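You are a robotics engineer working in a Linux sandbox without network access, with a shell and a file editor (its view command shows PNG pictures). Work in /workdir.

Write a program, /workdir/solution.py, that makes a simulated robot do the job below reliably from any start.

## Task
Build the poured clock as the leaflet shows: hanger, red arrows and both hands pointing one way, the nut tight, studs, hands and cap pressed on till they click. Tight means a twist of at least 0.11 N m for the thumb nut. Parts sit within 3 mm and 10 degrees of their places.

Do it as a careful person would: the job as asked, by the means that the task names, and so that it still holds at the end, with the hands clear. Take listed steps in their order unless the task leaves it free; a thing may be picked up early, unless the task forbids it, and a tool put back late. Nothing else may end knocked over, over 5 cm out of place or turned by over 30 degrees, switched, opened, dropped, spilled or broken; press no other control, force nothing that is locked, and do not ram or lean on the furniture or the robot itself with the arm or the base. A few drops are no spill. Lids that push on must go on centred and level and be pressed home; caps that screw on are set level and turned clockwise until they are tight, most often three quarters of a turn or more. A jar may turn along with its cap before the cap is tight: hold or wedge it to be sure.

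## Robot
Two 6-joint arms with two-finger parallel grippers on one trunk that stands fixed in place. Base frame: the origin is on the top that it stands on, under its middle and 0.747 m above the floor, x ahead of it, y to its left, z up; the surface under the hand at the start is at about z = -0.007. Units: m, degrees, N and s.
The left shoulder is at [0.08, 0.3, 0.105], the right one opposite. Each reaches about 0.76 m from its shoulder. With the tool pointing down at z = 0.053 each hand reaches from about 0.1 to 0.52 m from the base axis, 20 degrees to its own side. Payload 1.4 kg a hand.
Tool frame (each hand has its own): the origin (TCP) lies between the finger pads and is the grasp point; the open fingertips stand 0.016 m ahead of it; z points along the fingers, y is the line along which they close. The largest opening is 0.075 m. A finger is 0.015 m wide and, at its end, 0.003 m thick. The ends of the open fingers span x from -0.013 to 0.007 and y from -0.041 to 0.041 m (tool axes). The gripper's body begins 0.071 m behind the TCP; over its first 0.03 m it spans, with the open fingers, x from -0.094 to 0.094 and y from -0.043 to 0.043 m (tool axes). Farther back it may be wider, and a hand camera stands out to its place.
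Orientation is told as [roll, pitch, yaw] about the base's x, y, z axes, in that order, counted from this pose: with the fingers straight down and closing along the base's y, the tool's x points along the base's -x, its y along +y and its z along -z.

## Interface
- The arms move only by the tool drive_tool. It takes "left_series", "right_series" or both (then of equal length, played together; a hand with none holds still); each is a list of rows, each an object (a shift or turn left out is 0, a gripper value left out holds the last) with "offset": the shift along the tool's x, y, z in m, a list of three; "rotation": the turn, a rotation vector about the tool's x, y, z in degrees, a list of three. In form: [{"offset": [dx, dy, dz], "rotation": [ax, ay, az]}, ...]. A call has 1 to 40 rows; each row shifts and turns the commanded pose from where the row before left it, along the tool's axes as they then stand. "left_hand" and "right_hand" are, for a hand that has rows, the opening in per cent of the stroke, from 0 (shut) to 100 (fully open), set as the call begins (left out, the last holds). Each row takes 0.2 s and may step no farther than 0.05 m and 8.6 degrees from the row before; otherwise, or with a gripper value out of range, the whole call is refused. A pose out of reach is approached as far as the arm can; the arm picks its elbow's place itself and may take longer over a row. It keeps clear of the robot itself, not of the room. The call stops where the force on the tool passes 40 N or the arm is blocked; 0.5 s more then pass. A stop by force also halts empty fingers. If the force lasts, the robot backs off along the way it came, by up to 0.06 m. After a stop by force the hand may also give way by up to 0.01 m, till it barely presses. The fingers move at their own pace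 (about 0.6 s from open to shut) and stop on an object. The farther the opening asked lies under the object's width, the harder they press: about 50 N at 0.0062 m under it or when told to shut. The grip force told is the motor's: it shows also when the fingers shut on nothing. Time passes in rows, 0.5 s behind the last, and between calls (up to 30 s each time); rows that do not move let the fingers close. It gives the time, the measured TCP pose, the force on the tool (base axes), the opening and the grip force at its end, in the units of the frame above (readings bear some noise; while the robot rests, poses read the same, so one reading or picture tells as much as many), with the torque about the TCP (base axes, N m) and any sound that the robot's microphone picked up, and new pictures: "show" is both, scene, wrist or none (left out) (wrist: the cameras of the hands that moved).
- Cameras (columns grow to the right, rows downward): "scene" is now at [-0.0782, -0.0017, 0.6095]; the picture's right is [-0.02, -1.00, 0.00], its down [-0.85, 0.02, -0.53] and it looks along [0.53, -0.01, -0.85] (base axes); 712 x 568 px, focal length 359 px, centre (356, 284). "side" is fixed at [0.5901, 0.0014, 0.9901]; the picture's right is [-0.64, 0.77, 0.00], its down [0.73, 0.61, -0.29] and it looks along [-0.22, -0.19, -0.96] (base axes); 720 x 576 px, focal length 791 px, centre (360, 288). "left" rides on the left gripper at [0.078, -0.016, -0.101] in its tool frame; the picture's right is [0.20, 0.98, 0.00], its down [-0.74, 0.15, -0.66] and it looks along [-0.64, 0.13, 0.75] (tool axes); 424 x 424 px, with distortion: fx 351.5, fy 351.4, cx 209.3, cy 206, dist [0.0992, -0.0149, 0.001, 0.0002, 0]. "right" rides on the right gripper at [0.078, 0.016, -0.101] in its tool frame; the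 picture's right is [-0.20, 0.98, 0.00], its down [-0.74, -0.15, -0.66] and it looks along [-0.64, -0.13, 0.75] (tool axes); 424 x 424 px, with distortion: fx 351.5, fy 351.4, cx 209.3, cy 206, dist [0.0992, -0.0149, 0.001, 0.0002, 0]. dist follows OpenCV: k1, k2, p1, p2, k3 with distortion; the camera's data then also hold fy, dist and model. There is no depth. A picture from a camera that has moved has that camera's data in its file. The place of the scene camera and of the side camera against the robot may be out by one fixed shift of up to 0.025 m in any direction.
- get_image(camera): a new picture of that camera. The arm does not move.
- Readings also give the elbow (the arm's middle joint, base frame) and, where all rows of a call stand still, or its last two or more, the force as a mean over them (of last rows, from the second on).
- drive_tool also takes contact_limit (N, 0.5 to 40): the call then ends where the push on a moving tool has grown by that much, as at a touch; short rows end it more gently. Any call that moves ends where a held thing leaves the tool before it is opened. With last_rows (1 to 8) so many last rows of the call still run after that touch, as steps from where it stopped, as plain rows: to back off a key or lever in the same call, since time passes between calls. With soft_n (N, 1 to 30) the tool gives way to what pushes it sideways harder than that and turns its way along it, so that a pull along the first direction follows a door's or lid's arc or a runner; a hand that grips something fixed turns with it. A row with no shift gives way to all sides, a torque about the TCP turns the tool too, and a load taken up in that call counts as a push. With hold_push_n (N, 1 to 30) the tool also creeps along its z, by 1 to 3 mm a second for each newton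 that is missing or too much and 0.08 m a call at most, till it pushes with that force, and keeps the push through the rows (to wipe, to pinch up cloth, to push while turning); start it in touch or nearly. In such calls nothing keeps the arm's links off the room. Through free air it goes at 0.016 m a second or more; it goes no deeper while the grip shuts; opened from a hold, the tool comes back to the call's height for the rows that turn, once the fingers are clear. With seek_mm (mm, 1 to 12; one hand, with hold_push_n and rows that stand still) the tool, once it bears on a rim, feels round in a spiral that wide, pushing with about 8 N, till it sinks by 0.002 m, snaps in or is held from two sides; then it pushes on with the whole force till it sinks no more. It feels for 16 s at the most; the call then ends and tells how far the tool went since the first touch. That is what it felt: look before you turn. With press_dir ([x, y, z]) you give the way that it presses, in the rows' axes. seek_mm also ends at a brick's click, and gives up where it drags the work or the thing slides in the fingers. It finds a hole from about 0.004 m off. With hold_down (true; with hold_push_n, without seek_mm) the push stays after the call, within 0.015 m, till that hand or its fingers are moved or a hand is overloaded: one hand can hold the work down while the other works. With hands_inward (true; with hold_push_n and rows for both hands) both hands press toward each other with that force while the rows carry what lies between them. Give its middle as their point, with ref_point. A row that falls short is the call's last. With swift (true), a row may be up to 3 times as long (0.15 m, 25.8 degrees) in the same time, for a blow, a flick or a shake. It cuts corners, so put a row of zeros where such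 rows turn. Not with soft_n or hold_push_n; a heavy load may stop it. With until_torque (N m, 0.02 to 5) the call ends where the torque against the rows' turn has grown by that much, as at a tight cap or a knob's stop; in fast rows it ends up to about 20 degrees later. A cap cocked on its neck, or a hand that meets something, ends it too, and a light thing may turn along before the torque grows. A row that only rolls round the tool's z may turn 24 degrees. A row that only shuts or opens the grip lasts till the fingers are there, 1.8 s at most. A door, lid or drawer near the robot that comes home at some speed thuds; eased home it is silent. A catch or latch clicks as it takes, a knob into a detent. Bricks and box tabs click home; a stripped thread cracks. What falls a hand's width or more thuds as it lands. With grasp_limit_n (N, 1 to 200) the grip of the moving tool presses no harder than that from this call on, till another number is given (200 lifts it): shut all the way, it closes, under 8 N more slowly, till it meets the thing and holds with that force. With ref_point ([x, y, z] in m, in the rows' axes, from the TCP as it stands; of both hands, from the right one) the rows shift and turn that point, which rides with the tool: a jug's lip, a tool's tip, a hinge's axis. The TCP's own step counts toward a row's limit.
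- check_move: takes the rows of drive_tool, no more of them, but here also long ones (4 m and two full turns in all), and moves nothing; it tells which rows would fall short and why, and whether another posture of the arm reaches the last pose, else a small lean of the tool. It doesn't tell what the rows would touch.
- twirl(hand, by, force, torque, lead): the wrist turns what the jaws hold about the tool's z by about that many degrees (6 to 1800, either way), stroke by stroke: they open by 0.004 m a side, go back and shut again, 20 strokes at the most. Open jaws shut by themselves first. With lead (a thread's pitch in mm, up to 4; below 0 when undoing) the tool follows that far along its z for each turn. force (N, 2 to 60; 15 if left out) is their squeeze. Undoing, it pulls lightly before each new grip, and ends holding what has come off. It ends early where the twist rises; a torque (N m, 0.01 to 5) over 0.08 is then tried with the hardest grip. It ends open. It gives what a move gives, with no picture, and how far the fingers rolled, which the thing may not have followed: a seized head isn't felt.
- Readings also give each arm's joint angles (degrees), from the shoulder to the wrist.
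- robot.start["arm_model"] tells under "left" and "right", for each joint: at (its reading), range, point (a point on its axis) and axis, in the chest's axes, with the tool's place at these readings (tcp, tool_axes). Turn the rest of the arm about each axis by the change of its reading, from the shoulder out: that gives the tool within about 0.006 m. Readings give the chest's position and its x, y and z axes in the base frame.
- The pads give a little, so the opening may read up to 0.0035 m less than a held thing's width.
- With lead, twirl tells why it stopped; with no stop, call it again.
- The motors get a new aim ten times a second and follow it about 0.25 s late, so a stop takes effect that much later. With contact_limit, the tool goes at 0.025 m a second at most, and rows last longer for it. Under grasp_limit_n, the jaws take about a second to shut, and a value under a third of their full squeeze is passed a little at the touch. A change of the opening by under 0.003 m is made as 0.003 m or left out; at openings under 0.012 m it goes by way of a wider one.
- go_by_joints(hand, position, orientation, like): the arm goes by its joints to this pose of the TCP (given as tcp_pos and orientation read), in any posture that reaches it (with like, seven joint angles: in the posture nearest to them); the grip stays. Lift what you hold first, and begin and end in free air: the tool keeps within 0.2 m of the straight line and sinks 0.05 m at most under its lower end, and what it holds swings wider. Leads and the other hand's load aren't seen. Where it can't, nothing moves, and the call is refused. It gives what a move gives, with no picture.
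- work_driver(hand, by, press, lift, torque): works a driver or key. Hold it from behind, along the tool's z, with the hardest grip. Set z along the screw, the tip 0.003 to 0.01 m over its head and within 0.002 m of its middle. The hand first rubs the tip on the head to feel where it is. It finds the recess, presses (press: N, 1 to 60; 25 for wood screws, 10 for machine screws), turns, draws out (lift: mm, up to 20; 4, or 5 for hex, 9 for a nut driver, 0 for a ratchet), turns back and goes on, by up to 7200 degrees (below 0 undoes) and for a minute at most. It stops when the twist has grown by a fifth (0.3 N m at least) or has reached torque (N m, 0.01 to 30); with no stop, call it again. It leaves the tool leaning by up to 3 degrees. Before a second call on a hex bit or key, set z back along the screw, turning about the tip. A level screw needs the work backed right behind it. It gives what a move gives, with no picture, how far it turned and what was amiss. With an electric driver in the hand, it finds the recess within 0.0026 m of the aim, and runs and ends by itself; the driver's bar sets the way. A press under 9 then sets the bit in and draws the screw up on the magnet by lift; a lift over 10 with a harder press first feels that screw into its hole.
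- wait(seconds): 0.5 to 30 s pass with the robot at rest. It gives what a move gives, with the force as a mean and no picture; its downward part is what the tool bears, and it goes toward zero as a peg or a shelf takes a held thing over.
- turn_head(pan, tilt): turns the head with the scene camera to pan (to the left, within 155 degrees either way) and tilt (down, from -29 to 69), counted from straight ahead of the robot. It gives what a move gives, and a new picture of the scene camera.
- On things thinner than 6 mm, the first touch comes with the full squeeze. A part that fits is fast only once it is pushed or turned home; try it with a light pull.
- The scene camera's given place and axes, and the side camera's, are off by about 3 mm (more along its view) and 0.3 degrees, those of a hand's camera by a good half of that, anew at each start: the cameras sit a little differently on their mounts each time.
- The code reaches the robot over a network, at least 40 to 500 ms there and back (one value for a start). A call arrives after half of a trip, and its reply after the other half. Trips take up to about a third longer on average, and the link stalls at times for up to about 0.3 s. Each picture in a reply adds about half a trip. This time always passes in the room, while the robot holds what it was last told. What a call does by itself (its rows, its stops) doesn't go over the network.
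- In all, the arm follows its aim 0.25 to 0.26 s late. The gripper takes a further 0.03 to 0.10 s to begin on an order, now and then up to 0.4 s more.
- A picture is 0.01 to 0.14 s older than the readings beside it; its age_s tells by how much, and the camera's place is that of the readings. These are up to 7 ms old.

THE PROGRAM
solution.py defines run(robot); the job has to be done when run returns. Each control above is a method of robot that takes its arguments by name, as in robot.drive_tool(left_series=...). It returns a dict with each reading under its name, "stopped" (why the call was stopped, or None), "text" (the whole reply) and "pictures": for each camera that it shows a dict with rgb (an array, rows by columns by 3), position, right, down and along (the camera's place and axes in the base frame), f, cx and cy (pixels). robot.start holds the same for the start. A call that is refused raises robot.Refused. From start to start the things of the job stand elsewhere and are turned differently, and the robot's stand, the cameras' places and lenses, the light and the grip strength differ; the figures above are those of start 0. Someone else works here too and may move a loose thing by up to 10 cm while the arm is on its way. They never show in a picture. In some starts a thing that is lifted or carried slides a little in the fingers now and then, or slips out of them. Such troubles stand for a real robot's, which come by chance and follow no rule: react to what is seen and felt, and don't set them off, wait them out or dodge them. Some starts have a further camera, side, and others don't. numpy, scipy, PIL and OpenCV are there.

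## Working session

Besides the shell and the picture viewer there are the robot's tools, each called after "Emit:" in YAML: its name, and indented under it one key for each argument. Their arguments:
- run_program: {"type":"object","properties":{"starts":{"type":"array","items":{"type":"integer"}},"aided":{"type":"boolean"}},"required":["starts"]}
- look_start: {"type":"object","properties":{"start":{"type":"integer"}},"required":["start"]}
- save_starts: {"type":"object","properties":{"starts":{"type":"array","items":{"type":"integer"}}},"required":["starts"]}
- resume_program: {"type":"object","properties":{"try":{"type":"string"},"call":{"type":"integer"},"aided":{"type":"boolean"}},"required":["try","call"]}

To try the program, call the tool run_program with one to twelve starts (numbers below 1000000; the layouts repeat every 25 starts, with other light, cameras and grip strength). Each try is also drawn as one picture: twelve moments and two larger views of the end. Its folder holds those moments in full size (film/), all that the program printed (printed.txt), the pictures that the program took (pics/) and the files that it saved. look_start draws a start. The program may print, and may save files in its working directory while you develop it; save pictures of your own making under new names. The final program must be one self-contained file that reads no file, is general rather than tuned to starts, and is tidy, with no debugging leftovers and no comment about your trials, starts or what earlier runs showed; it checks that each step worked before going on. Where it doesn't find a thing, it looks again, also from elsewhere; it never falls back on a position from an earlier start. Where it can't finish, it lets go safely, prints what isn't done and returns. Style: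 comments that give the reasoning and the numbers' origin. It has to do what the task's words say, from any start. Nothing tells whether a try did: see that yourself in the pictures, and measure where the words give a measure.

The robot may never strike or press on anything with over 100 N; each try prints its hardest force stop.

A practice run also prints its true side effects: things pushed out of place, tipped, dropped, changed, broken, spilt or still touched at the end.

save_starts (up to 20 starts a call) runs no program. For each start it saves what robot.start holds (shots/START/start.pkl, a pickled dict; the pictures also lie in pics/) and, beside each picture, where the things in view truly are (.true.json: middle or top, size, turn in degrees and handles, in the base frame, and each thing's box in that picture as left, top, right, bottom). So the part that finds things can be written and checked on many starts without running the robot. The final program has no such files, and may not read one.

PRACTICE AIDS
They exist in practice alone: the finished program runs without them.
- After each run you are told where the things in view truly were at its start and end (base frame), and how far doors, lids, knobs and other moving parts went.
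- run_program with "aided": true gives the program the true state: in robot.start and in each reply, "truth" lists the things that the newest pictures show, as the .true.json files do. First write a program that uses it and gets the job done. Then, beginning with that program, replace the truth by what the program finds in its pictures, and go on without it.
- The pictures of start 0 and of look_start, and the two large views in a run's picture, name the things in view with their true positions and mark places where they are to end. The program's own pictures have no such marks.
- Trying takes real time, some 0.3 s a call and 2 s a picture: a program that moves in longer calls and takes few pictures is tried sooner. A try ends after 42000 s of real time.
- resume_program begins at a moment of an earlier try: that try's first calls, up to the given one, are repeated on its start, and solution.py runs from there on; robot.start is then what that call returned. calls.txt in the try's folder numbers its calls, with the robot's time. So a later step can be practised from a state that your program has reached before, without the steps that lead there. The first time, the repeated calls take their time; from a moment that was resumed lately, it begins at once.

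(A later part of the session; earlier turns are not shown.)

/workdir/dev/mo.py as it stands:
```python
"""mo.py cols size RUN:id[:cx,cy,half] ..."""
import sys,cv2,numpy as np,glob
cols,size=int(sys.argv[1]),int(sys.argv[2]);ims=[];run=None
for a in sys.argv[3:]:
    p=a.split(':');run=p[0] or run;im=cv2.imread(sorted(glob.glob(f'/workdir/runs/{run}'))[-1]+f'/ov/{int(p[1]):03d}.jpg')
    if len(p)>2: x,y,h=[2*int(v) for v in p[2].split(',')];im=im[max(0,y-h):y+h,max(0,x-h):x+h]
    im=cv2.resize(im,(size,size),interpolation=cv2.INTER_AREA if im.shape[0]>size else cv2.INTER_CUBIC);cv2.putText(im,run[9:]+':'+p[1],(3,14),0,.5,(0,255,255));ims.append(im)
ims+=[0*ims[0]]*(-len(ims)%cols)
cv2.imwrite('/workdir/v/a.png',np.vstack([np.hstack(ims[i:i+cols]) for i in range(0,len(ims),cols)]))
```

```bash
cd /workdir; grep -n "TRUE hanger\|spin\|stroke\|TRUE dial\|== put" runs/097_start186/log.txt | cut -c1-130 | head -90
```

```text
60:   TRUE dial [301. 300.  33.] z [31. 36.] yaw -152.0 tilt 0 | est [316.8 297.4  33.1] yaw -152.4 tilt 0.1
103:== put movement call 101 real 156s cpu 18s
119:   TRUE hanger [ 410. -124.   45.] z [45. 46.] yaw -94.0 tilt 0 | est [ 422.4 -128.9   45.1] yaw -94.7 tilt 0.4
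150:   TRUE hanger [339. 127.  25.] z [25. 26.] yaw -4.0 tilt 0 | est [353.6 123.1  25.6] yaw -4.9 tilt 0.4
151:== put hanger call 133 real 214s cpu 23s
194:== put rubber washer call 164 real 265s cpu 27s
215:   TRUE dial [304. 303.  69.] z [ 35. 103.] yaw -154.0 tilt 19 | est [317.  299.5  72.2] yaw -153.1 tilt 18.4
238:   TRUE dial [299. 308.  33.] z [31. 36.] yaw -93.0 tilt 0 | est [316.2 301.9  33.4] yaw -94.0 tilt 0.1
239:== put dial call 203 real 326s cpu 31s
256:   TRUE dial [305. 314.  75.] z [ 39. 110.] yaw -93.0 tilt 18 | est [318.4 308.7  78.7] yaw -95.1 tilt 18.1
280:   TRUE dial [298. 310.  33.] z [31. 36.] yaw -33.0 tilt 0 | est [316.1 305.   33.4] yaw -33.1 tilt 0.1
281:== put dial call 238 real 381s cpu 34s
297:   TRUE dial [301. 313.  66.] z [40. 93.] yaw -33.0 tilt 19 | est [317.1 307.5  68.4] yaw -33.5 tilt 18.7
332:   TRUE dial [337. 102.  31.] z [29. 34.] yaw -4.0 tilt 0 | est [352.3  97.4  31.3] yaw -4.9 tilt 0.3
333:== put dial call 281 real 482s cpu 40s
334:   spin 3.7
335:   TRUE dial [337. 102.  31.] z [29. 34.] yaw -4.0 tilt 0 | est [352.3  97.4  31.3] yaw -4.9 tilt 0.3
374:== put steel washer call 308 real 532s cpu 43s
407:== put thumb nut call 336 real 576s cpu 47s
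411:   stroke 0 0 height 5.9 drift 2.8
413:   TRUE dial [337. 103.  31.] z [29. 34.] yaw -5.0 tilt 0 | est [352.9  98.   31. ] yaw -5.8 tilt 0.1
428:   stroke 240 0 height 5.4 drift 1.6
430:   TRUE dial [337. 103.  31.] z [29. 34.] yaw -6.0 tilt 0 | est [352.6  98.2  31. ] yaw -6.9 tilt 0.1
442:   stroke 480 0 height 4.8 drift 0.8
444:   TRUE dial [337. 103.  31.] z [29. 34.] yaw -7.0 tilt 0 | est [352.9  98.2  30.9] yaw -7.7 tilt 0.1
456:   stroke 720 0 height 4.1 drift 0.6
458:   TRUE dial [337. 104.  31.] z [29. 34.] yaw -7.0 tilt 0 | est [352.6  98.4  30.9] yaw -7.9 tilt 0.1
470:   stroke 960 0 height 3.5 drift -1.2
472:   TRUE dial [337. 104.  31.] z [29. 34.] yaw -9.0 tilt 0 | est [352.8  98.3  30.8] yaw -9.7 tilt 0.1
484:   stroke 1200 0 height 2.8 drift -2.1
486:   TRUE dial [336. 104.  31.] z [29. 34.] yaw -10.0 tilt 0 | est [352.   98.5  30.8] yaw -10.6 tilt 0.1
498:   stroke 1440 0 height 2.1 drift -3.6
500:   TRUE dial [337. 104.  31.] z [29. 34.] yaw -12.0 tilt 0 | est [352.2  98.6  30.8] yaw -12.1 tilt 0.1
512:   stroke 1680 0 height 1.5 drift -3.7
514:   TRUE dial [337. 104.  31.] z [29. 34.] yaw -12.0 tilt 0 | est [352.3  98.7  30.8] yaw -12.2 tilt 0.1
526:   stroke 1920 0 height 0.7 drift -4.4
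528:   TRUE dial [337. 104.  31.] z [29. 34.] yaw -12.0 tilt 0 | est [352.5  98.9  30.8] yaw -12.9 tilt 0.1
540:   stroke 2160 0 height 0.2 drift -5.7
542:   TRUE dial [337. 104.  31.] z [29. 34.] yaw -14.0 tilt 0 | est [352.9  98.9  30.8] yaw -14.2 tilt 0.1
552:   stroke 2260 1 height 0.2 drift -5.8
554:   TRUE dial [337. 104.  31.] z [29. 34.] yaw -14.0 tilt 0 | est [352.9  98.9  30.8] yaw -14.2 tilt 0.1
564:   stroke 2360 2 height 0.2 drift -3.7
566:   TRUE dial [338. 104.  31.] z [29. 34.] yaw -12.0 tilt 0 | est [353.1  98.7  30.8] yaw -12.2 tilt 0.1
603:== put stud call 481 real 1231s cpu 56s
637:== put stud call 507 real 1292s cpu 59s
681:== put stud call 545 real 1364s cpu 62s
726:== put stud call 583 real 1449s cpu 65s
774:== put hour hand call 615 real 1532s cpu 69s
816:== put minute hand call 642 real 1597s cpu 74s
863:== put cap call 681 real 1677s cpu 78s
```

```bash
cd /workdir/dev; sed -n 652,690p ../runs/097_start185/log.txt | cut -c1-150; ./E mo.py 4 380 097_start185:168 :170 :174 :178; echo ok
```

```text
   p177:  boar(263 0.93 0.5 m0.5) hold(46 0.78 0.8 m1.4) hold(46 0.74 0.8 m0.5) stud(40 0.93 1.0 m0.5) minu(32 0.78 0.4 m0.4) minu(32 0.84 0.4 m0.2) h
   TRUE stud [ 224. -122.   -3.] z [-10.   4.] yaw -110.0 tilt 180 | est [ 215.4 -125.4   -0.9] yaw 115.2 tilt 180.0
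  route crowding 3.3 rows 12.1
  c522 r 13r at [ 261.3 -305.4  378.6] lag [-0.4 -0.8  2.5] F [ 0.  1. -2.] op 75.0   
plan stud left lean 135 way 7 tip 0 cost 14.4 pick 1.1 20 stations
  c526 l 20r at [ 211.9 -115.9   39.3] lag [-1.2 -0.1 -2.7] F [0. 1. 1.] op 31.4 {'left_hand': 41.333333333333336}  
   p178:  boar(269 0.95 0.8 m0.7) stud(56 0.95 1.0 m2.6) stud(45 1.00 0.9 m0.7) minu(43 0.86 0.0 m1.0) minu(43 0.91 -0.0 m0.7) hour!(46 0.67 0.6 m0.7)
  c528 l 3r at [ 211.4 -116.7   19.5] lag [-1.3  0.6 -2.5] F [-0.  2.  1.] op 23.4 {'left_hand': 30.666666666666668}  
   p179:  boar(202 0.88 0.5 m0.6) stud(58 0.95 0.9 m2.2) stud(48 0.94 0.8 m0.6) hour!(39 0.72 0.4 m1.3) hour(40 0.75 0.4 m0.9) minu!(36 0.83 -0.1 m0.3
  c530 l 2r at [ 212.3 -117.5   10.4] lag [-2.   1.6 -3.1] F [-0.  0.  1.] op 23.4   
   p180:  boar(169 0.80 0.5 m0.9) boar(173 0.83 0.5 m0.8) stud(56 0.93 0.8 m1.1) stud(48 0.83 0.9 m0.4) hour(38 0.92 0.5 m0.7) minu!(34 0.88 -0.1 m0.3
   miss [ 0.05  1.1  -0.09]
  c532 l 3r at [ 212.9 -117.3    9.9] lag [-0.9  0.5  0.5] F [-0. -0. -0.] op 10.6 {'grasp_limit_n': 200, 'left_hand': 0.0}  
  c535 l 5r at [ 214.3 -117.6   35.2] lag [-0.3 -0.6  4.3] F [-0.  0. -1.] op 10.6   
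   p181:  boar(263 0.84 0.8 m1.7) stud(55 0.95 1.0 m0.4) minu!(50 0.76 0.0 m0.9) minu!(51 0.82 -0.1 m0.6) hour!(40 0.55 0.6 m1.0) hour(43 0.74 0.6 m0.
   in hand [-0.18  1.12 -0.37  0.03  0.    0.04]
   TRUE stud [ 225. -123.   22.] z [15. 29.] yaw -110.0 tilt 180 | est [ 216.  -125.8   24.6] yaw -148.1 tilt 179.9
== held stud call 536 real 1193s cpu 69s
  c539 l 14r at [180.6  81.9  31.5] lag [ 0.8  3.6 -0.6] F [-1.  0. -0.] op 10.6   
   p182:  hold(55 0.69 0.8 m1.3) hold(55 0.67 0.8 m1.1) stud(36 0.86 0.8 m0.6)
  c541 l 2r at [181.   84.3  20.8] lag [-0.   1.7 -1.3] F [-0. -0.  0.] op 10.6   
   p183:  hold(42 0.74 0.7 m0.8) hold(42 0.71 0.7 m0.8) stud(35 0.89 0.8 m0.3)
   miss [-0.39  0.13  0.04]
  c543 l 2r at [181.   84.9  13.9] lag [-0.1  1.2 -1.2] F [0. 0. 0.] op 10.6   
  c544 l 2r at [181.1  84.7  12.9] lag [-0.2  1.4 -3.3] F [-1. -0.  2.] op 10.6   
  c545 l 2r at [180.8  84.6  12.8] lag [ 0.   1.4 -6.2] F [ 1. -1.  3.] op 10.6   
   touch -0.3
  c546 l 2r at [181.2  84.7  13.3] lag [ 0.5 -0.7  0.8] F [-0.  2. -0.] op 10.6   
  c547 l 3r at [181.5  84.3  13.2] lag [-0.7  0.8 -1.3] F [-0. -0.  0.] op 24.6 {'left_hand': 33.333333333333336}  
  c550 l 6r at [182.3  84.7  45.3] lag [ 0.3 -0.6  2.4] F [-2. -1.  0.] op 24.6   
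  c552 l 7r at [184.6  86.1  48.5] lag [-1.4  0.3  0.6] F [ 1. -1. -0.] op 75.0 {'left_hand': 100.0}  
   p184:  hold(83 0.96 0.9 m1.4) stud!(36 0.50 0.9 m0.5) stud!(40 0.57 0.9 m1.2) stud!(44 0.61 0.8 m2.1) stud!(39 0.38 0.7 m1.4) stud(42 1.00 0.8 m1.4
  c555 l 11r at [193.8 117.6  40.7] lag [ 0.1  0.3 -0.3] F [-0. -1.  1.] op 75.0 {'left_hand': 100.0}  
   p185:  boar(76 0.87 0.5 m1.8) hold(50 0.74 0.8 m1.3) hold(49 0.78 0.9 m1.3) hour(24 0.83 0.3 m1.2) stud(20 0.90 0.8 m0.7) stud!(42 0.52 0.9 m2.0) s
   TRUE stud [196.  92.  -4.] z [-11.   3.] yaw -168.0 tilt 92 | est [187.9  89.1  -1.4] yaw 100.6 tilt 90.0
   TRUE stud [196.  92.  -4.] z [-11.   3.] yaw -168.0 tilt 92 | est [187.9  89.1  -1.4] yaw 100.6 tilt 90.0
== put stud call 556 real 1210s cpu 71s
  c558 l 17r at [201.1  89.4  31.1] lag [ 0.4 -0.7 -0.3] F [-1.  2. -1.] op 75.0 {'left_hand': 100.0}  
   p186:  hold(122 0.66 0.8 m0.5) hold(120 0.60 0.8 m0.5) dial!(20 0.40 0.5 m1.7) stud!(39 0.38 0.7 m1.1) stud!(46 0.43 0.8 m1.8) stud!(48 0.33 0.8 m1
ok
```

View /workdir/v/a.png

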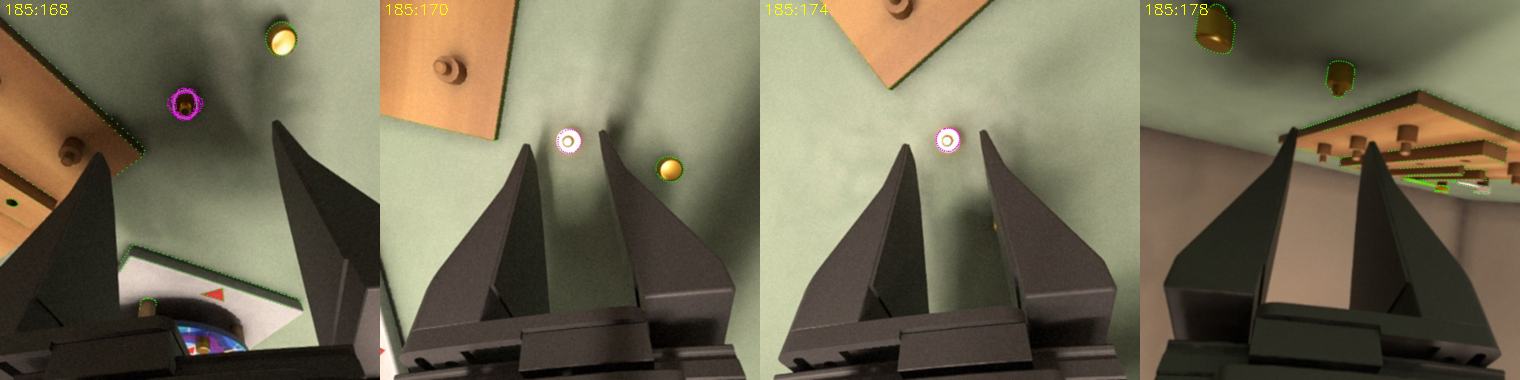

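```bash
cd /workdir; ls; ls runs | tail -20; find . -type f | wc -l; diff -r src keep/src_v2 && echo same; wc -l src/*.py
```

```text
dev
keep
pics
runs
shots
solution.py
src
src_bak17
src_bak18
src_ctx10
start0
v
096_start164
096_start165
096_start170
096_start173
096_start174
096_start175
096_start176
096_start177
097_start178
097_start179
097_start180
097_start181
097_start182
097_start183
097_start185
097_start186
097_start187
097_start188
097_start189
097_start190
14056
same
   142 src/a_base.py
   261 src/b_shapes.py
   111 src/c_belief.py
   308 src/d_vision.py
   298 src/e_arm.py
   221 src/f_world.py
   226 src/g_motion.py
   268 src/h_search.py
   340 src/i_planning.py
   435 src/j_handling.py
   170 src/k_job.py
  2780 total
```

```bash
cd /workdir; cat src/j_handling.py
```

```text
# ------------------------------------------------------------------ taking and setting down

GRASP_TOLERANCE = (1.5, 1.5, 1.2)       # about the scatter with which the soft joints come to rest
PUSHES = (2, 8, 14, 20, 25, 29, 32)     # N; push fits take 5 to about 25
MOST_WRIST_TORQUE = 4500                # N mm; it winds the soft wrist up by 26 degrees
# The heights over their seats at which the small parts can catch.
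LEDGES = {name: [top - SEATS[name][0] for _, top in SHAFT] for name in ON_BOARD} | {"stud": [4.4]}
TIGHT = 0.16                            # N m; the task asks for 0.11


class Handler(Planner):
    def above(self, arm, tool, height):
        """The tool raised. At the end of the arm's reach it also comes nearer, close to the
        robot it goes ahead, and failing that it rises less."""
        inward = (arm.axis - tool[:2, 3]) / norm(arm.axis - tool[:2, 3])
        drifts = [*np.outer([0, 0.15, 0.3, 0.6], inward), (0.4, 0), (0.9, 0), -0.9 * inward]
        for share, drift in itertools.product((1, 0.7, 0.4), drifts):
            pose = shift(*np.multiply([*drift, share], height)) @ tool
            if arm.can_reach(pose) and self.walls.crowding(arm, pose[None], 0) < BLOCKED:
                return pose
        return raised(tool, 10)

    def rise(self, arm, straight, more=22):
        clear = self.above(arm, arm.pose, straight + 4)
        arm.follow([*between(arm.pose, clear, 6), *between(clear, self.above(arm, clear, more), 9)],
                   False)

    def expect(self, arm, *things):
        """Looks, and makes sure of these things or of something that lies on them."""
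        seen = self.look(arm)
        for thing in things:
            if any(other is thing or other.rests_on(thing) for other in seen):
                continue
            # On wood, a knob's outline may be too faint to fit.
            if not (thing.name in KNOBS and thing.parent in seen and self.last.cover(thing) > 30):
                raise Trouble(f"the {thing.name} is not seen where it should be")

    def close_in(self, arm, goal, tolerance):
        """Moves and looks until the tool is within the tolerance of goal(). The joints stick
        and slip, so each try is a new draw; the tolerance widens a little with each."""
        for attempt in range(7):
            arm.move(goal())
            self.look(arm)
            miss = goal()[:3, 3] - arm.pose[:3, 3]
            log("   miss", miss)  #dev
            if (abs(miss) < np.multiply(tolerance, 1 + 0.12 * attempt)).all():
                return
            if arm.leant:
                break
        if norm(miss) > 4:
            raise Trouble(f"the {arm.name} hand does not get to where it is sent")

    @staticmethod
    def holds(arm, part):
        """The pads give, so the opening reads up to 3.5 mm under the width."""
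        return -4.2 < arm.opening - HOLDS[part.name][0] < 2.5

    def shut(self, arm, part, force=200):
        arm.set_opening(0, grasp_limit_n=15 if part.name == "rubber washer" else force)
        if arm.opening > HOLDS[part.name][0]:
            arm.set_opening(0)
        if not self.holds(arm, part):
            raise Trouble(f"the fingers did not close on the {part.name}")

    def reach_round(self, part, arm, grip):
        top, gap = self.station_of(part).top, gap_for(part.name)
        self.travel(arm, self.above(arm, part.pose @ grip, max(30, top + 12)), gap + 8)
        self.expect(arm, part.parent if top > 7 else part)      # on the shaft, it stays put
        arm.move(raised(part.pose @ grip, 10), opening=gap)
        self.look(arm)
        self.close_in(arm, lambda: part.pose @ grip, GRASP_TOLERANCE)

    def grasp(self, part, arm, grip):
        self.reach_round(part, arm, grip)
        if rolled := abs((part.pose @ grip)[Z, Y]) > ASKEW:
            # Any higher, the upper finger would miss; by a knob the lower one rides on the table.
            if part.name in KNOBS:
                arm.push(part.middle, [(0, 0, -1.2)] * 3)
            else:
                arm.follow([raised(part.pose @ grip, -3.5)], False)
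        self.shut(arm, part, 15 if rolled or abs(grip[Z, Y]) > ASKEW else 200)
        if part.root is not part:
            part.root.loosen(doubt(0.3, 0, 0, 0.2))
        # The closing pads push the part to their middle and turn its faces along theirs,
        # unless it jams askew, which keeps them farther apart.
        local = part.within(arm)
        across, middle = local[Y, :3], np.array([*grip[:2, 3] * (part.name == "hanger"),
                                                 max(0, HOLDS[part.name][1])])
        face = np.round(across) if part.name in ("movement", "hanger") else across * [1, 1, 0]
        if arm.opening > HOLDS[part.name][0] - 0.4:
            face = across
        part.hand_over(arm, shift(*middle - across * (local @ [*middle, 1])[Y])
                       @ twist([0, 0, 0, *np.cross(face / norm(face), across)]) @ shift(*-middle))
        part.loosen(doubt(0.4, 0.25, 1, 1))
        if part.name.endswith("hand"):
            part.loosen(doubt(yaw=1 + 0.6 * off_flats(grip) / DEG))
        arm.held = part

    def take(self, part, arm, grip):
        top = self.station_of(part).top
        self.grasp(part, arm, grip)
        self.rise(arm, top)
        self.look(arm)
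        log("   in hand", untwist(grip @ part.within(arm)) * [1, 1, 1, 57, 57, 57])  #dev

    def pull_board(self, arm, grip, way):
        """Slides the board along the table, slowly, as the clock hands lie loose on it."""
        board = self.kit["board"]
        self.reach_round(board, arm, grip)
        self.shut(arm, board, 7)
        self.pulled, start = True, arm.pose
        arm.move(shift(*way) @ start, 2.5, free=False, opening=0, grasp_limit_n=25)
        board.hand_over(self.table, shift(*(inv(board.pose) @ (arm.pose - start))[:2, 3]))
        board.loosen(doubt(3, 0, 0, 3))
        arm.follow([arm.pose], False)           # else the arm would spring on as it lets go
        arm.set_opening(gap_for(board.name))
        self.rise(arm, 15)
        self.locate(board)

    @staticmethod
    def rocking(dial):
        """The dial's rim is taken with the hand pitched, and the closing fingers rock it up
        over the puck's far edge, 113 mm away. Gives the shift with which the hand follows."""
        normal = dial[:3, Z]
        sine = norm(normal[:2])
        return 113 * np.r_[normal[:2] / sine * (1 - normal[Z]), sine] - RIM_DROP * normal

    def take_dial(self, dial, arm, grip):
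        self.travel(arm, dial.pose @ grip @ shift(z=-RIM_WAY), gap_for("dial"))
        self.expect(arm, dial)
        self.close_in(arm, lambda: dial.pose @ grip @ shift(z=10 - RIM_WAY), 2)
        self.close_in(arm, lambda: dial.pose @ grip, 1.8)
        normal = grip[:3, Y] * np.sign(grip[Z, Y])
        ahead = turn(Z, np.arctan2(normal[Y], normal[X]))
        rocked = ahead @ rim_tip(np.arccos(normal[Z])) @ inv(ahead)
        dial.put(arm, inv(grip) @ rocked, doubt(3, 0.7, 1, 2.5))
        arm.held = dial
        half = shift(*self.rocking(dial.pose) / 2)
        start = arm.pose
        arm.move(half @ start, 10, opening=14)
        arm.move(half @ half @ start, 10, opening=0, grasp_limit_n=200)     # before it slides off
        self.shut(arm, dial)
        self.kit["puck"].loosen(doubt(2))
        self.rise(arm, 0)
        self.look(arm)

    def lower(self, arm, station, place):
        """Feeds the held part down to place(). The holes have tenths of a millimetre to spare,
        less than the arm can aim; so a part that catches is eased in, or lifted and set again."""
        part, bias = arm.held, np.zeros(3)

        def tool(height):
            return shift(*bias) @ raised(place(), height) @ inv(part.within(arm))

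        def offset():
            self.look(arm)
            log("   off", (part.pose - place())[:3, 3])  #dev
            return (part.pose - place())[:3, 3]

        self.close_in(arm, lambda: tool(station.top + 5), (1.2, 1.2, 2.5))
        off, caught = (part.pose - place())[:3, 3], False
        for _ in range(16):
            target = max(station.aim, off[Z] - (6 if caught else 9))
            heights = np.arange(target, max(off[Z], target + 1) + 4 * caught, 2.5)[::-1]
            if caught:
                heights = [off[Z] + 5] * 2 + [*heights]
            arm.follow([tool(height) for height in heights], False)
            off = offset()
            bias = np.clip(bias - 0.3 * off * [1, 1, 0], -2.5, 2.5)
            caught, ledge = off[Z] > target + 3, off[Z]
            # If it looks centred, the error lies along the line of sight.
            sight, aside = (part.pose - arm.camera.pose)[:3, 3], norm(off[:2])
            ways = [sight, -sight] if aside < 0.8 else [-off, off] if aside < 2 else [-off]
            for way in ways:
                if caught and off[Z] > station.end and not arm.clicked:
                    self.ease_in(arm, np.arctan2(way[Y], way[X]))
                    log("   off ~")  #dev
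                    off = offset()
                    caught = off[Z] > ledge - 1.5
            # A stud has but one edge to get past.
            sunk = part.name == "stud" and ledge > max(target + 5, off[Z] + 2.3)
            if off[Z] <= station.end and target < station.aim + 2 or sunk or arm.clicked:
                if norm(off[:2]) > (4 if part.name in KNOBS + ("movement",) else 8):
                    raise Trouble(f"the {part.name} went down beside its place")
                return
            # A picture tells little of a small part's distance; the edge that it rests on does.
            miss = min(np.subtract(LEDGES.get(part.name, [99]), off[Z]), key=abs)
            if caught and station.is_seat and abs(miss) < 2.8:
                farther = shift(*miss * sight[Z] * sight / (sight @ sight))
                part.hand_over(arm, inv(part.pose) @ farther @ part.pose)
                log("   off ledge", round(miss, 1))  #dev
        raise Trouble(f"the {part.name} does not go into its place")

    def set_down(self, arm, local):
        """Lowers the held part until the table holds the arm back; a picture of the bare top
        does not tell its height."""
        part = arm.held

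        def tool(height):
            return raised(self.table.pose @ local, height) @ inv(part.within(arm))

        self.close_in(arm, lambda: tool(8), 3)
        for height in range(1, -16, -3):
            arm.follow([tool(height)], False)
            if arm.pose[Z, 3] > tool(height)[Z, 3] + 4:
                pose, slopes = part.seen_from(self.table)
                log("   touch", round(pose[Z, 3] - local[Z, 3], 1))  #dev
                self.belief.update(pose[Z:3, :3] @ slopes[:3], (local - pose)[Z:3, 3])
                return arm.follow([raised(arm.pose, -1.5)], False)
        raise Trouble(f"the {part.name} does not meet the table")

    def lay_aside(self, arm):
        """Lays the held part on a clear spot, just as it hangs from the fingers. These point
        down, or for the dial nearly ahead."""
        part, spot = arm.held, self.free_spots(arm.held)[2 + (arm.side < 0)]
        tool = DOWN
        if part.name == "dial":
            tool = leaning(0, 65 * DEG) @ turn(Z, np.pi / 2 * np.sign(part.within(arm)[Y, Z]))
        lowest = apply(tool, np.r_[arm.load, finger_points(arm.opening) + [0, 0, 2]])[:, Z].min()
        middle = apply(tool, arm.load).mean(0)
        tool = self.table.pose @ shift(*spot - middle[:2], -lowest) @ tool
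        self.travel(arm, raised(tool, 30))
        self.set_down(arm, inv(self.table.pose) @ tool @ part.within(arm))
        arm.held = None
        part.hand_over(self.table)
        arm.set_opening(gap_for(part.name))
        self.rise(arm, 30)

    @staticmethod
    def ease_in(arm, heading):
        """Slides a part over the edge it has caught on, tipped so that one side dips in and
        stops it at the right place, and levels it there. A peg dips its front, a ring its back."""
        part = arm.held
        if part.name == "movement":             # corner first
            corner = yaw_of(part.pose) + np.pi / 4
            heading = corner + np.pi / 2 * round((heading - corner) / (np.pi / 2))
        ahead, across = turn(Z, heading)[:3, :2].T
        tip = (4 if part.name in ("movement", "stud") else -4) * DEG
        force, tipped, twisted = np.array([[0, 0.7, 1.4, 1.8, 1.8, 1.4, 1.2, 1.2, 1.2, 1.2, 0.5, 0],
                                           [0.6, 1, 1, 1, 1, 0.5, 0, 0, 0, 0, 0, 0],
                                           [0, 0, 0, 0, 0, 2, 2, 0.7, -0.7, -2, 0, 0]])[..., None]
        turns = tipped * tip * across + twisted * [0, 0, DEG]
        arm.push(part.pose[:3, 3], force * ahead - [0, 0, 4], turns)

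    def press(self, arm):
        """Pushes the held part down with a slight wobble, ever harder, until it clicks."""
        wobble = 1.2 * DEG * np.array([[1, 0, 0], [0, 1, 0], [-1, 0, 0], [0, -1, 0], [0, 0, 0]])
        point, start, force = arm.held.pose[:3, 3], arm.joints, 2
        # The studs' holes lie outside the holder's posts, so the clock would tip. A push toward
        # the middle sets the movement against the far bracket, where friction then locks it.
        inward = 3.5 / 60 * (self.kit["dial"].pose[:3, 3] - point) * [1, 1, 0]
        lever = norm((link_poses(arm.side, start)[3][:3, 3] - point)[:2])
        with contextlib.suppress(Stopped):
            for harder in PUSHES:
                if not arm.clicked and harder * lever < MOST_WRIST_TORQUE:
                    forces = inward - np.outer(np.linspace(force, harder, 5), [0, 0, 1])
                    arm.push(point, forces, wobble, start)
                    force = harder
        log("   press", force, arm.clicked, round(lever))  #dev
        # About a newton stays on, so that the unwinding joints can't lift the clock by the part.
        arm.drive(np.linspace(arm.aim, start + 0.06 * (arm.aim - start), 9)[1:])
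        if arm.clicked:
            self.done.append(arm.held)

    def put(self, arm, station, local):
        part = arm.held
        if not station:
            self.lay_aside(arm)
            raise Trouble(f"the {part.name} suits no place as it was held")
        if part.name == "dial" and not station.is_seat:
            local = shift(*self.rocking(local)) @ local

        def place():
            return station.parent.pose @ local

        over = raised(place(), station.top + 6) @ inv(part.within(arm))
        self.travel(arm, self.above(arm, over, 14))
        self.expect(arm, *[] if station.parent is self.table else [station.parent.root])
        arm.clicked = False
        if station.parent is self.table and part.name != "dial":
            self.set_down(arm, local)
        else:
            self.lower(arm, station, place)
        if station.is_seat and part.name in PRESSED:
            self.press(arm)
        elif station.is_seat and part.name == "dial":
            arm.follow([arm.pose], False)       # a push left on at the rim would tip the clock
        self.let_go(arm, station)

    def let_go(self, arm, station):
        part, arm.held = arm.held, None
        part.hand_over(station.parent)
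        if part.name != "dial":
            arm.set_opening(gap_for(part.name) + 2)
            self.rise(arm, station.top, 28)
        else:
            if station.is_seat:
                arm.set_opening(29)     # the lower finger just clears the holder's posts
            else:
                # The soft wrist gives way first, so the dial is level before it can slide off.
                arm.move(shift(*-self.rocking(part.pose)) @ arm.pose, 8, free=False)
                arm.set_opening(13)
                arm.set_opening(gap_for("dial"))
            self.back_out(arm)
            self.rise(arm, 0, 50)
        self.settle(part, station, arm)

    def back_out(self, arm):
        """Draws the lower finger from under the dial; if it rose, it would lever the clock up.
        It goes straight back, or aslant if the robot's body is in the way."""
        outward = (arm.pose - self.kit["dial"].pose)[:, 3]
        ways = [-arm.pose[:, Z], *turn(Z, np.array([25, -25, 50, -50]) * DEG) @ outward]
        goals = [shift(*RIM_WAY * way[:2] / norm(way[:2]), -1) @ arm.pose for way in ways]
        arm.move(next(filter(arm.can_reach, goals), goals[0]), 6, free=False)

    def settle(self, part, station, arm):
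        """Finds where a part that was let go of has come to rest: in place, or caught over it."""
        spin = turn(Z, yaw_of(inv(station.local) @ part.local @ inv(station.lying)))
        yaw = 0 if part.name in ROUND and station.is_seat else 3
        caught = station.parent, part.local, doubt(1, 2, 3, yaw)
        part.put(station.parent, station.local @ spin @ station.lying,
                 doubt(0.35 if station.top else 2, 0.3, 0.3, yaw, station.lying))
        part.root.loosen(doubt(0.3, 0, 0, 0.2, part.root.local))
        if part.rests_on(movement := self.kit["movement"]):
            movement.loosen(doubt(0.5))             # it has 0.8 mm of play in the holder
        if station.is_seat and part.name.endswith("washer"):
            self.look(arm)              # it was seen going down round the shaft, and can't leave it
        elif part.name in KNOBS and not station.is_seat:
            self.locate(part)
        elif not self.confirm(part, arm):
            if not (self.last and self.try_poses(self.last, part, [caught])[0] > 0):
                raise Trouble(f"the {part.name} is not seen where it was set down")

    def strokes(self, point, opening, without):
        """The arm that can turn farthest about the vertical through a point, and its tool's
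        poses about that point, counter-clockwise and 8 degrees apart."""
        best = 0, None, None
        for arm in self.arms:
            relief = self.relief(arm, without)
            for lean in (0, 10, -10, 20, 30, 40):
                tools = turn(Z, np.arange(0, 720, 8) * DEG) @ pinch(1.5, lean * DEG)
                cost = self.awkwardness(arm, relief, shift(*point) @ tools, opening, 8)
                ends = np.flatnonzero(np.isinf(cost))
                for first, last in zip(ends + 1, ends[1:]):
                    merit = (1 / (1 + 0.1 * cost[first:last])).sum()
                    if last - first > 3 and merit > best[0]:
                        best = merit, arm, tools[first:last]
        if not best[0]:
            raise Trouble("no hand can turn there")
        return best[1:]

    def align_dial(self, least):
        """Turns the loose dial on the shaft with the open fingertips, unless its arrow is
        between that angle and 6 degrees counter-clockwise of the movement's. Gives the angle."""
        dial, movement = self.kit["dial"], self.kit["movement"]
        for attempt in range(4):
            angle = yaw_of(dial.within(movement))
            log("   spin", round(angle / DEG, 1)), log_truth(dial)  #dev
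            if least < angle < 6 * DEG:
                break
            arm, tools = self.strokes(raised(dial.pose, 5)[:3, 3], 72, [dial])
            span = 8 * DEG * (len(tools) - 2)
            # The fingers slip a little, so each try goes farther.
            swing = np.clip(2 * DEG - angle - np.sign(angle) * (1 + 2 * attempt) * DEG, -span, span)
            first = turn(Z, -swing / 2) @ tools[len(tools) // 2]

            def tool(height=5):
                return shift(*raised(dial.pose, 5 + height)[:3, 3]) @ first

            self.travel(arm, self.above(arm, tool(0), 45), 72)
            self.expect(arm, dial)
            self.close_in(arm, tool, (1.5, 1.5, 2.5))
            arm.move(tool(-3), 3)
            top, force = raised(dial.pose, 5)[:3, 3], [0, 0, -7]
            arm.push(top, np.outer([0.5, 1, 1], force))         # now both fingers bear
            angles = np.r_[np.linspace(0, swing, 3 + int(abs(swing) / (6 * DEG))), [swing] * 3]
            shares = [1] * (len(angles) - 2) + [0.5, 0]
            arm.push(top, np.outer(shares, force), np.outer(angles, [0, 0, 1]))
            dial.hand_over(dial.parent, turn(Z, 0.7 * swing))
            dial.loosen(doubt(yaw=5))
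            self.rise(arm, 30)
            if not self.confirm(dial):
                raise Trouble("the dial's arrow is not seen")
        if abs(angle := yaw_of(dial.within(movement))) > 7 * DEG:
            raise Trouble("the dial does not follow the fingers")
        return angle

    def tighten(self):
        """Screws the nut down in strokes about the true vertical, until two strokes in a row
        end on its torque. It has 6 mm to go with a pitch of 1 mm."""
        nut, movement, dial = (self.kit[name] for name in ("thumb nut", "movement", "dial"))
        gap = gap_for(nut.name)
        arm, tools = self.strokes(raised(movement.pose, NUT_DOWN + 3.5)[:3, 3], gap, [nut])
        turned, stops, back, limit = 0, 0, None, -4.5 * DEG

        def grips(height):
            return shift(*raised(nut.pose, 3.5 + height)[:3, 3]) @ tools

        while turned < 12 * 360:
            if back is None:
                self.travel(arm, self.above(arm, grips(0)[-1], 35), gap)
            else:
                arm.follow([*between(arm.pose, grips(6)[back]), *grips(6)[back:]], False)
            self.expect(arm, movement.root)
            drift, height = yaw_of(dial.within(movement)), nut.within(movement)[Z, 3] - NUT_DOWN
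            log("   stroke", turned, stops, f"height {height:.1f} drift {drift / DEG:.1f}"), log_truth(nut, dial)  #dev
            if stops >= 2 and height < 1.5:
                return self.rise(arm, 30)
            if drift < limit and not stops and height > 0.5:    # the loose dial creeps along
                self.rise(arm, 30)
                limit = min(limit, self.align_dial(-2 * DEG) - DEG)
                turned, back = turned + 200, None
                continue
            self.close_in(arm, lambda: grips(0)[-1], (1.5, 1.5, 1.5))
            self.shut(arm, nut, 7)      # slowly: a jerk would turn the movement under the dial
            arm.drive([arm.aim], 0, grasp_limit_n=200)
            # A light push starts the thread; near the end short rows keep the stop gentle.
            way = grips(-4 if height > 4.5 else -2.5)[::-1]
            if height < 1.5:
                way = np.concatenate([between(*ends, turn_step=4.5 * DEG)
                                      for ends in zip(way, way[1:])])
            try:
                arm.follow(way, False, until_torque=TIGHT)
                stops = 0
            except Stopped as stop:
                stops += "torque" in str(stop)
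            arm.set_opening(gap)
            back = norm(tools[:, :3, :3] - arm.pose[:3, :3], axis=(1, 2)).argmin()
            angle = 8 * (len(tools) - 1 - back)
            turned += max(angle, 100)
            nut.hand_over(movement, shift(z=-np.clip(height, 0, angle / 360)))
            nut.loosen(doubt(0.05, 0.3))
            dial.loosen(doubt(0.1, 0, 0, 1))
            movement.loosen(doubt(0.3))
        raise Trouble("the thumb nut does not get tight")
```

```bash
cd /workdir; cat src/k_job.py
```

```text
# ------------------------------------------------------------------ the job

class Job(Handler):
    def is_home(self, part):
        """Whether the part is down in its seat, which centres it, and is turned right within
        about half of what the task allows."""
        seat = self.seats(part)[0]
        error = inv(seat.local) @ part.within(seat.parent)
        if part.parent is not seat.parent or norm(error[:2, 3]) > 4:
            return False
        if part.name == "thumb nut":    # if its thread has caught, the clock would rise with it
            return True
        return (abs(error[Z, 3]) < 2 and tilt_of(error) < 6 * DEG
                and (part.name in ROUND + ("dial",) or abs(yaw_of(error)) < 4 * DEG))

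    def points_wrong(self, part):
        return part.name not in ROUND and abs(yaw_of(part.within(self.kit["holder"]))) > 10 * DEG

    def pick_up(self, part, seats):
        """Takes the part. Gives the stations of its way, or None if it has to be taken anew."""
        if abs(part.pose[Z, Z]) < 0.5:
            self.tell_ends(part)
        stations, cost, arm, grip = self.plan(part, seats)
        awkward = cost == np.inf or part.name != "dial" and abs(grip[Z, Y]) > ASKEW
        may_pull = part.parent is self.kit["board"] and not self.pulled
        if awkward and may_pull and (pull := self.plan_pull(part)):
            self.pull_board(*pull)
            return self.pick_up(part, seats)
        far = all(norm(part.middle[:2] - each.axis) > FAR - 100 * awkward for each in self.arms)
        if part.name in KNOBS and (far or cost == np.inf) and (scoop := self.plan_scoop(part)):
            (arm, grip), awkward = scoop, True
        elif cost == np.inf:
            raise Trouble(f"no hand can take the {part.name}")
        self.failed.append((arm, part.pose @ grip))
        (self.take_dial if part.name == "dial" else self.take)(part, arm, grip)
        self.failed.clear()
        log_truth(part), checkpoint(self, "held " + part.name)  #dev
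        return None if awkward else stations

    def carry(self, part, regrasp):
        """Brings the part to its seat, or one station nearer to it. With regrasp, a part that
        is in a hand already is set down first."""
        seats = self.seats(part)
        if isinstance(part.parent, Arm):
            stations = None if regrasp else seats
        else:
            stations = self.pick_up(part, seats)
        arm = part.parent
        station, local = self.choose_place(
            arm, stations or self.plan(part, seats, detour=True)[0][len(seats):])
        if not station:
            station, local = self.choose_place(arm, self.plan(part, seats, detour=True)[0])
        self.put(arm, station, local)
        if station.is_seat and part.name in PRESSED and part not in self.done:
            self.press_again(part, station)
        log_truth(part), checkpoint(self, "put " + part.name)  #dev

    def press_again(self, part, seat):
        """The grip in which the part came was too slanted or too deep to press it home."""
        _, cost, arm, grip = self.plan(part, [seat])
        if cost < np.inf:
            self.grasp(part, arm, raised(grip, 0.7))
            arm.clicked = False
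            self.press(arm)
        if part not in self.done:
            raise Trouble(f"the {part.name} did not click")
        self.let_go(arm, seat)

    def note_fall(self, arm):
        """A part that has left the fingers is first looked for right below them."""
        part, arm.held, movement = arm.held, None, self.kit["movement"]
        print(f"the {part.name} has left the fingers")
        pose, (parent, z) = upright(part.pose), self.support(part.pose[:3, 3], part)
        if part.name not in ("movement", "stud") and norm((pose - movement.pose)[:2, 3]) < 4:
            parent, z = movement, movement.pose[Z, 3] + SEATS[part.name][0] + 2.5   # on the shaft
        pose[Z, 3] = z
        part.put(parent, inv(parent.pose) @ pose, doubt(6, 0.3 + 2 * (parent is movement), 0.5, 10))

    def withdraw(self):
        """Gets the hands out of whatever they were doing."""
        for arm in self.arms:
            if arm.held and not self.holds(arm, arm.held):
                self.note_fall(arm)
            if not self.is_parked(arm):
                with contextlib.suppress(Stopped):
                    if not arm.held:
                        arm.set_opening(arm.opening + 12)
                        at_dial = norm(self.kit["dial"].middle - arm.pose[:3, 3]) < 100
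                        if at_dial and abs(arm.pose[Z, Y]) > 0.7:
                            self.back_out(arm)
                    self.rise(arm, 35)
                    arm.resync()
                if joint_room(arm.aim) < 6 * DEG:       # near its end a joint can hold the arm fast
                    arm.drive([np.clip(arm.aim, RANGES[0] + 10 * DEG, RANGES[1] - 10 * DEG)] * 3)
                    arm.resync()

    def mount(self, part):
        troubles = 0
        for _ in range(14):
            try:
                if self.unsure:
                    self.withdraw()
                    self.locate(self.kit["holder"])
                    if not isinstance(part.parent, Arm) and part not in self.done:
                        self.locate(part)
                    self.unsure = False
                if part in self.done:
                    return
                if part.name in PRESSED or not self.is_home(part):
                    self.carry(part, regrasp=troubles % 3 == 2)
                    continue
                if part.name == "dial":
                    self.align_dial(-2 * DEG)
                elif part.name == "thumb nut":
                    self.tighten()
                self.done.append(part)
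            except FAULTS as trouble:
                print(trouble)
                if not isinstance(trouble, Trouble): log(traceback.format_exc())  #dev
                log("TROUBLE", trouble)  #dev
                self.unsure, troubles = True, troubles + 1
                checkpoint(self, "trouble")  #dev
                if troubles > 6:
                    break
                if troubles > DEV.patience: break  #dev
        raise Trouble(f"the {part.name} could not be put in its place")

    def clear_hands(self):
        """Sets down what a hand still holds, and takes both hands out of the way."""
        for arm in self.arms:
            with contextlib.suppress(*FAULTS):
                self.withdraw()
                if part := arm.held:
                    self.put(arm, *self.choose_place(arm, self.rests(part, self.seats(part)[0])))
            with contextlib.suppress(*FAULTS):
                if arm.held:
                    self.withdraw()
                    self.lay_aside(arm)
            with contextlib.suppress(*FAULTS):
                self.park(arm)

    def build(self):
        parts = [thing for name in SEATS for thing in self.things if thing.name == name]
        try:
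            if self.kit["holder"].parent: self.survey = int  #dev
            for _ in range(3):
                try:
                    self.survey()
                    break
                except FAULTS as trouble:
                    print(trouble)
                    log("TROUBLE", traceback.format_exc())  #dev
                    self.withdraw()
            else:
                raise Trouble("the kit was not found")
            checkpoint(self, "surveyed")  #dev
            for part in parts:
                if part.name == DEV.until: break  #dev
                self.unsure |= not part.parent
                self.mount(part)
        except FAULTS as trouble:
            if not isinstance(trouble, Trouble): log(traceback.format_exc())  #dev
            print(f"Stopping: {trouble}.")
        self.clear_hands()
        left = [part.name for part in parts if part not in self.done or self.points_wrong(part)]
        print("Not done: " + ", ".join(left) if left else "The clock is built.")


def run(robot):
    Job(robot).build()
```

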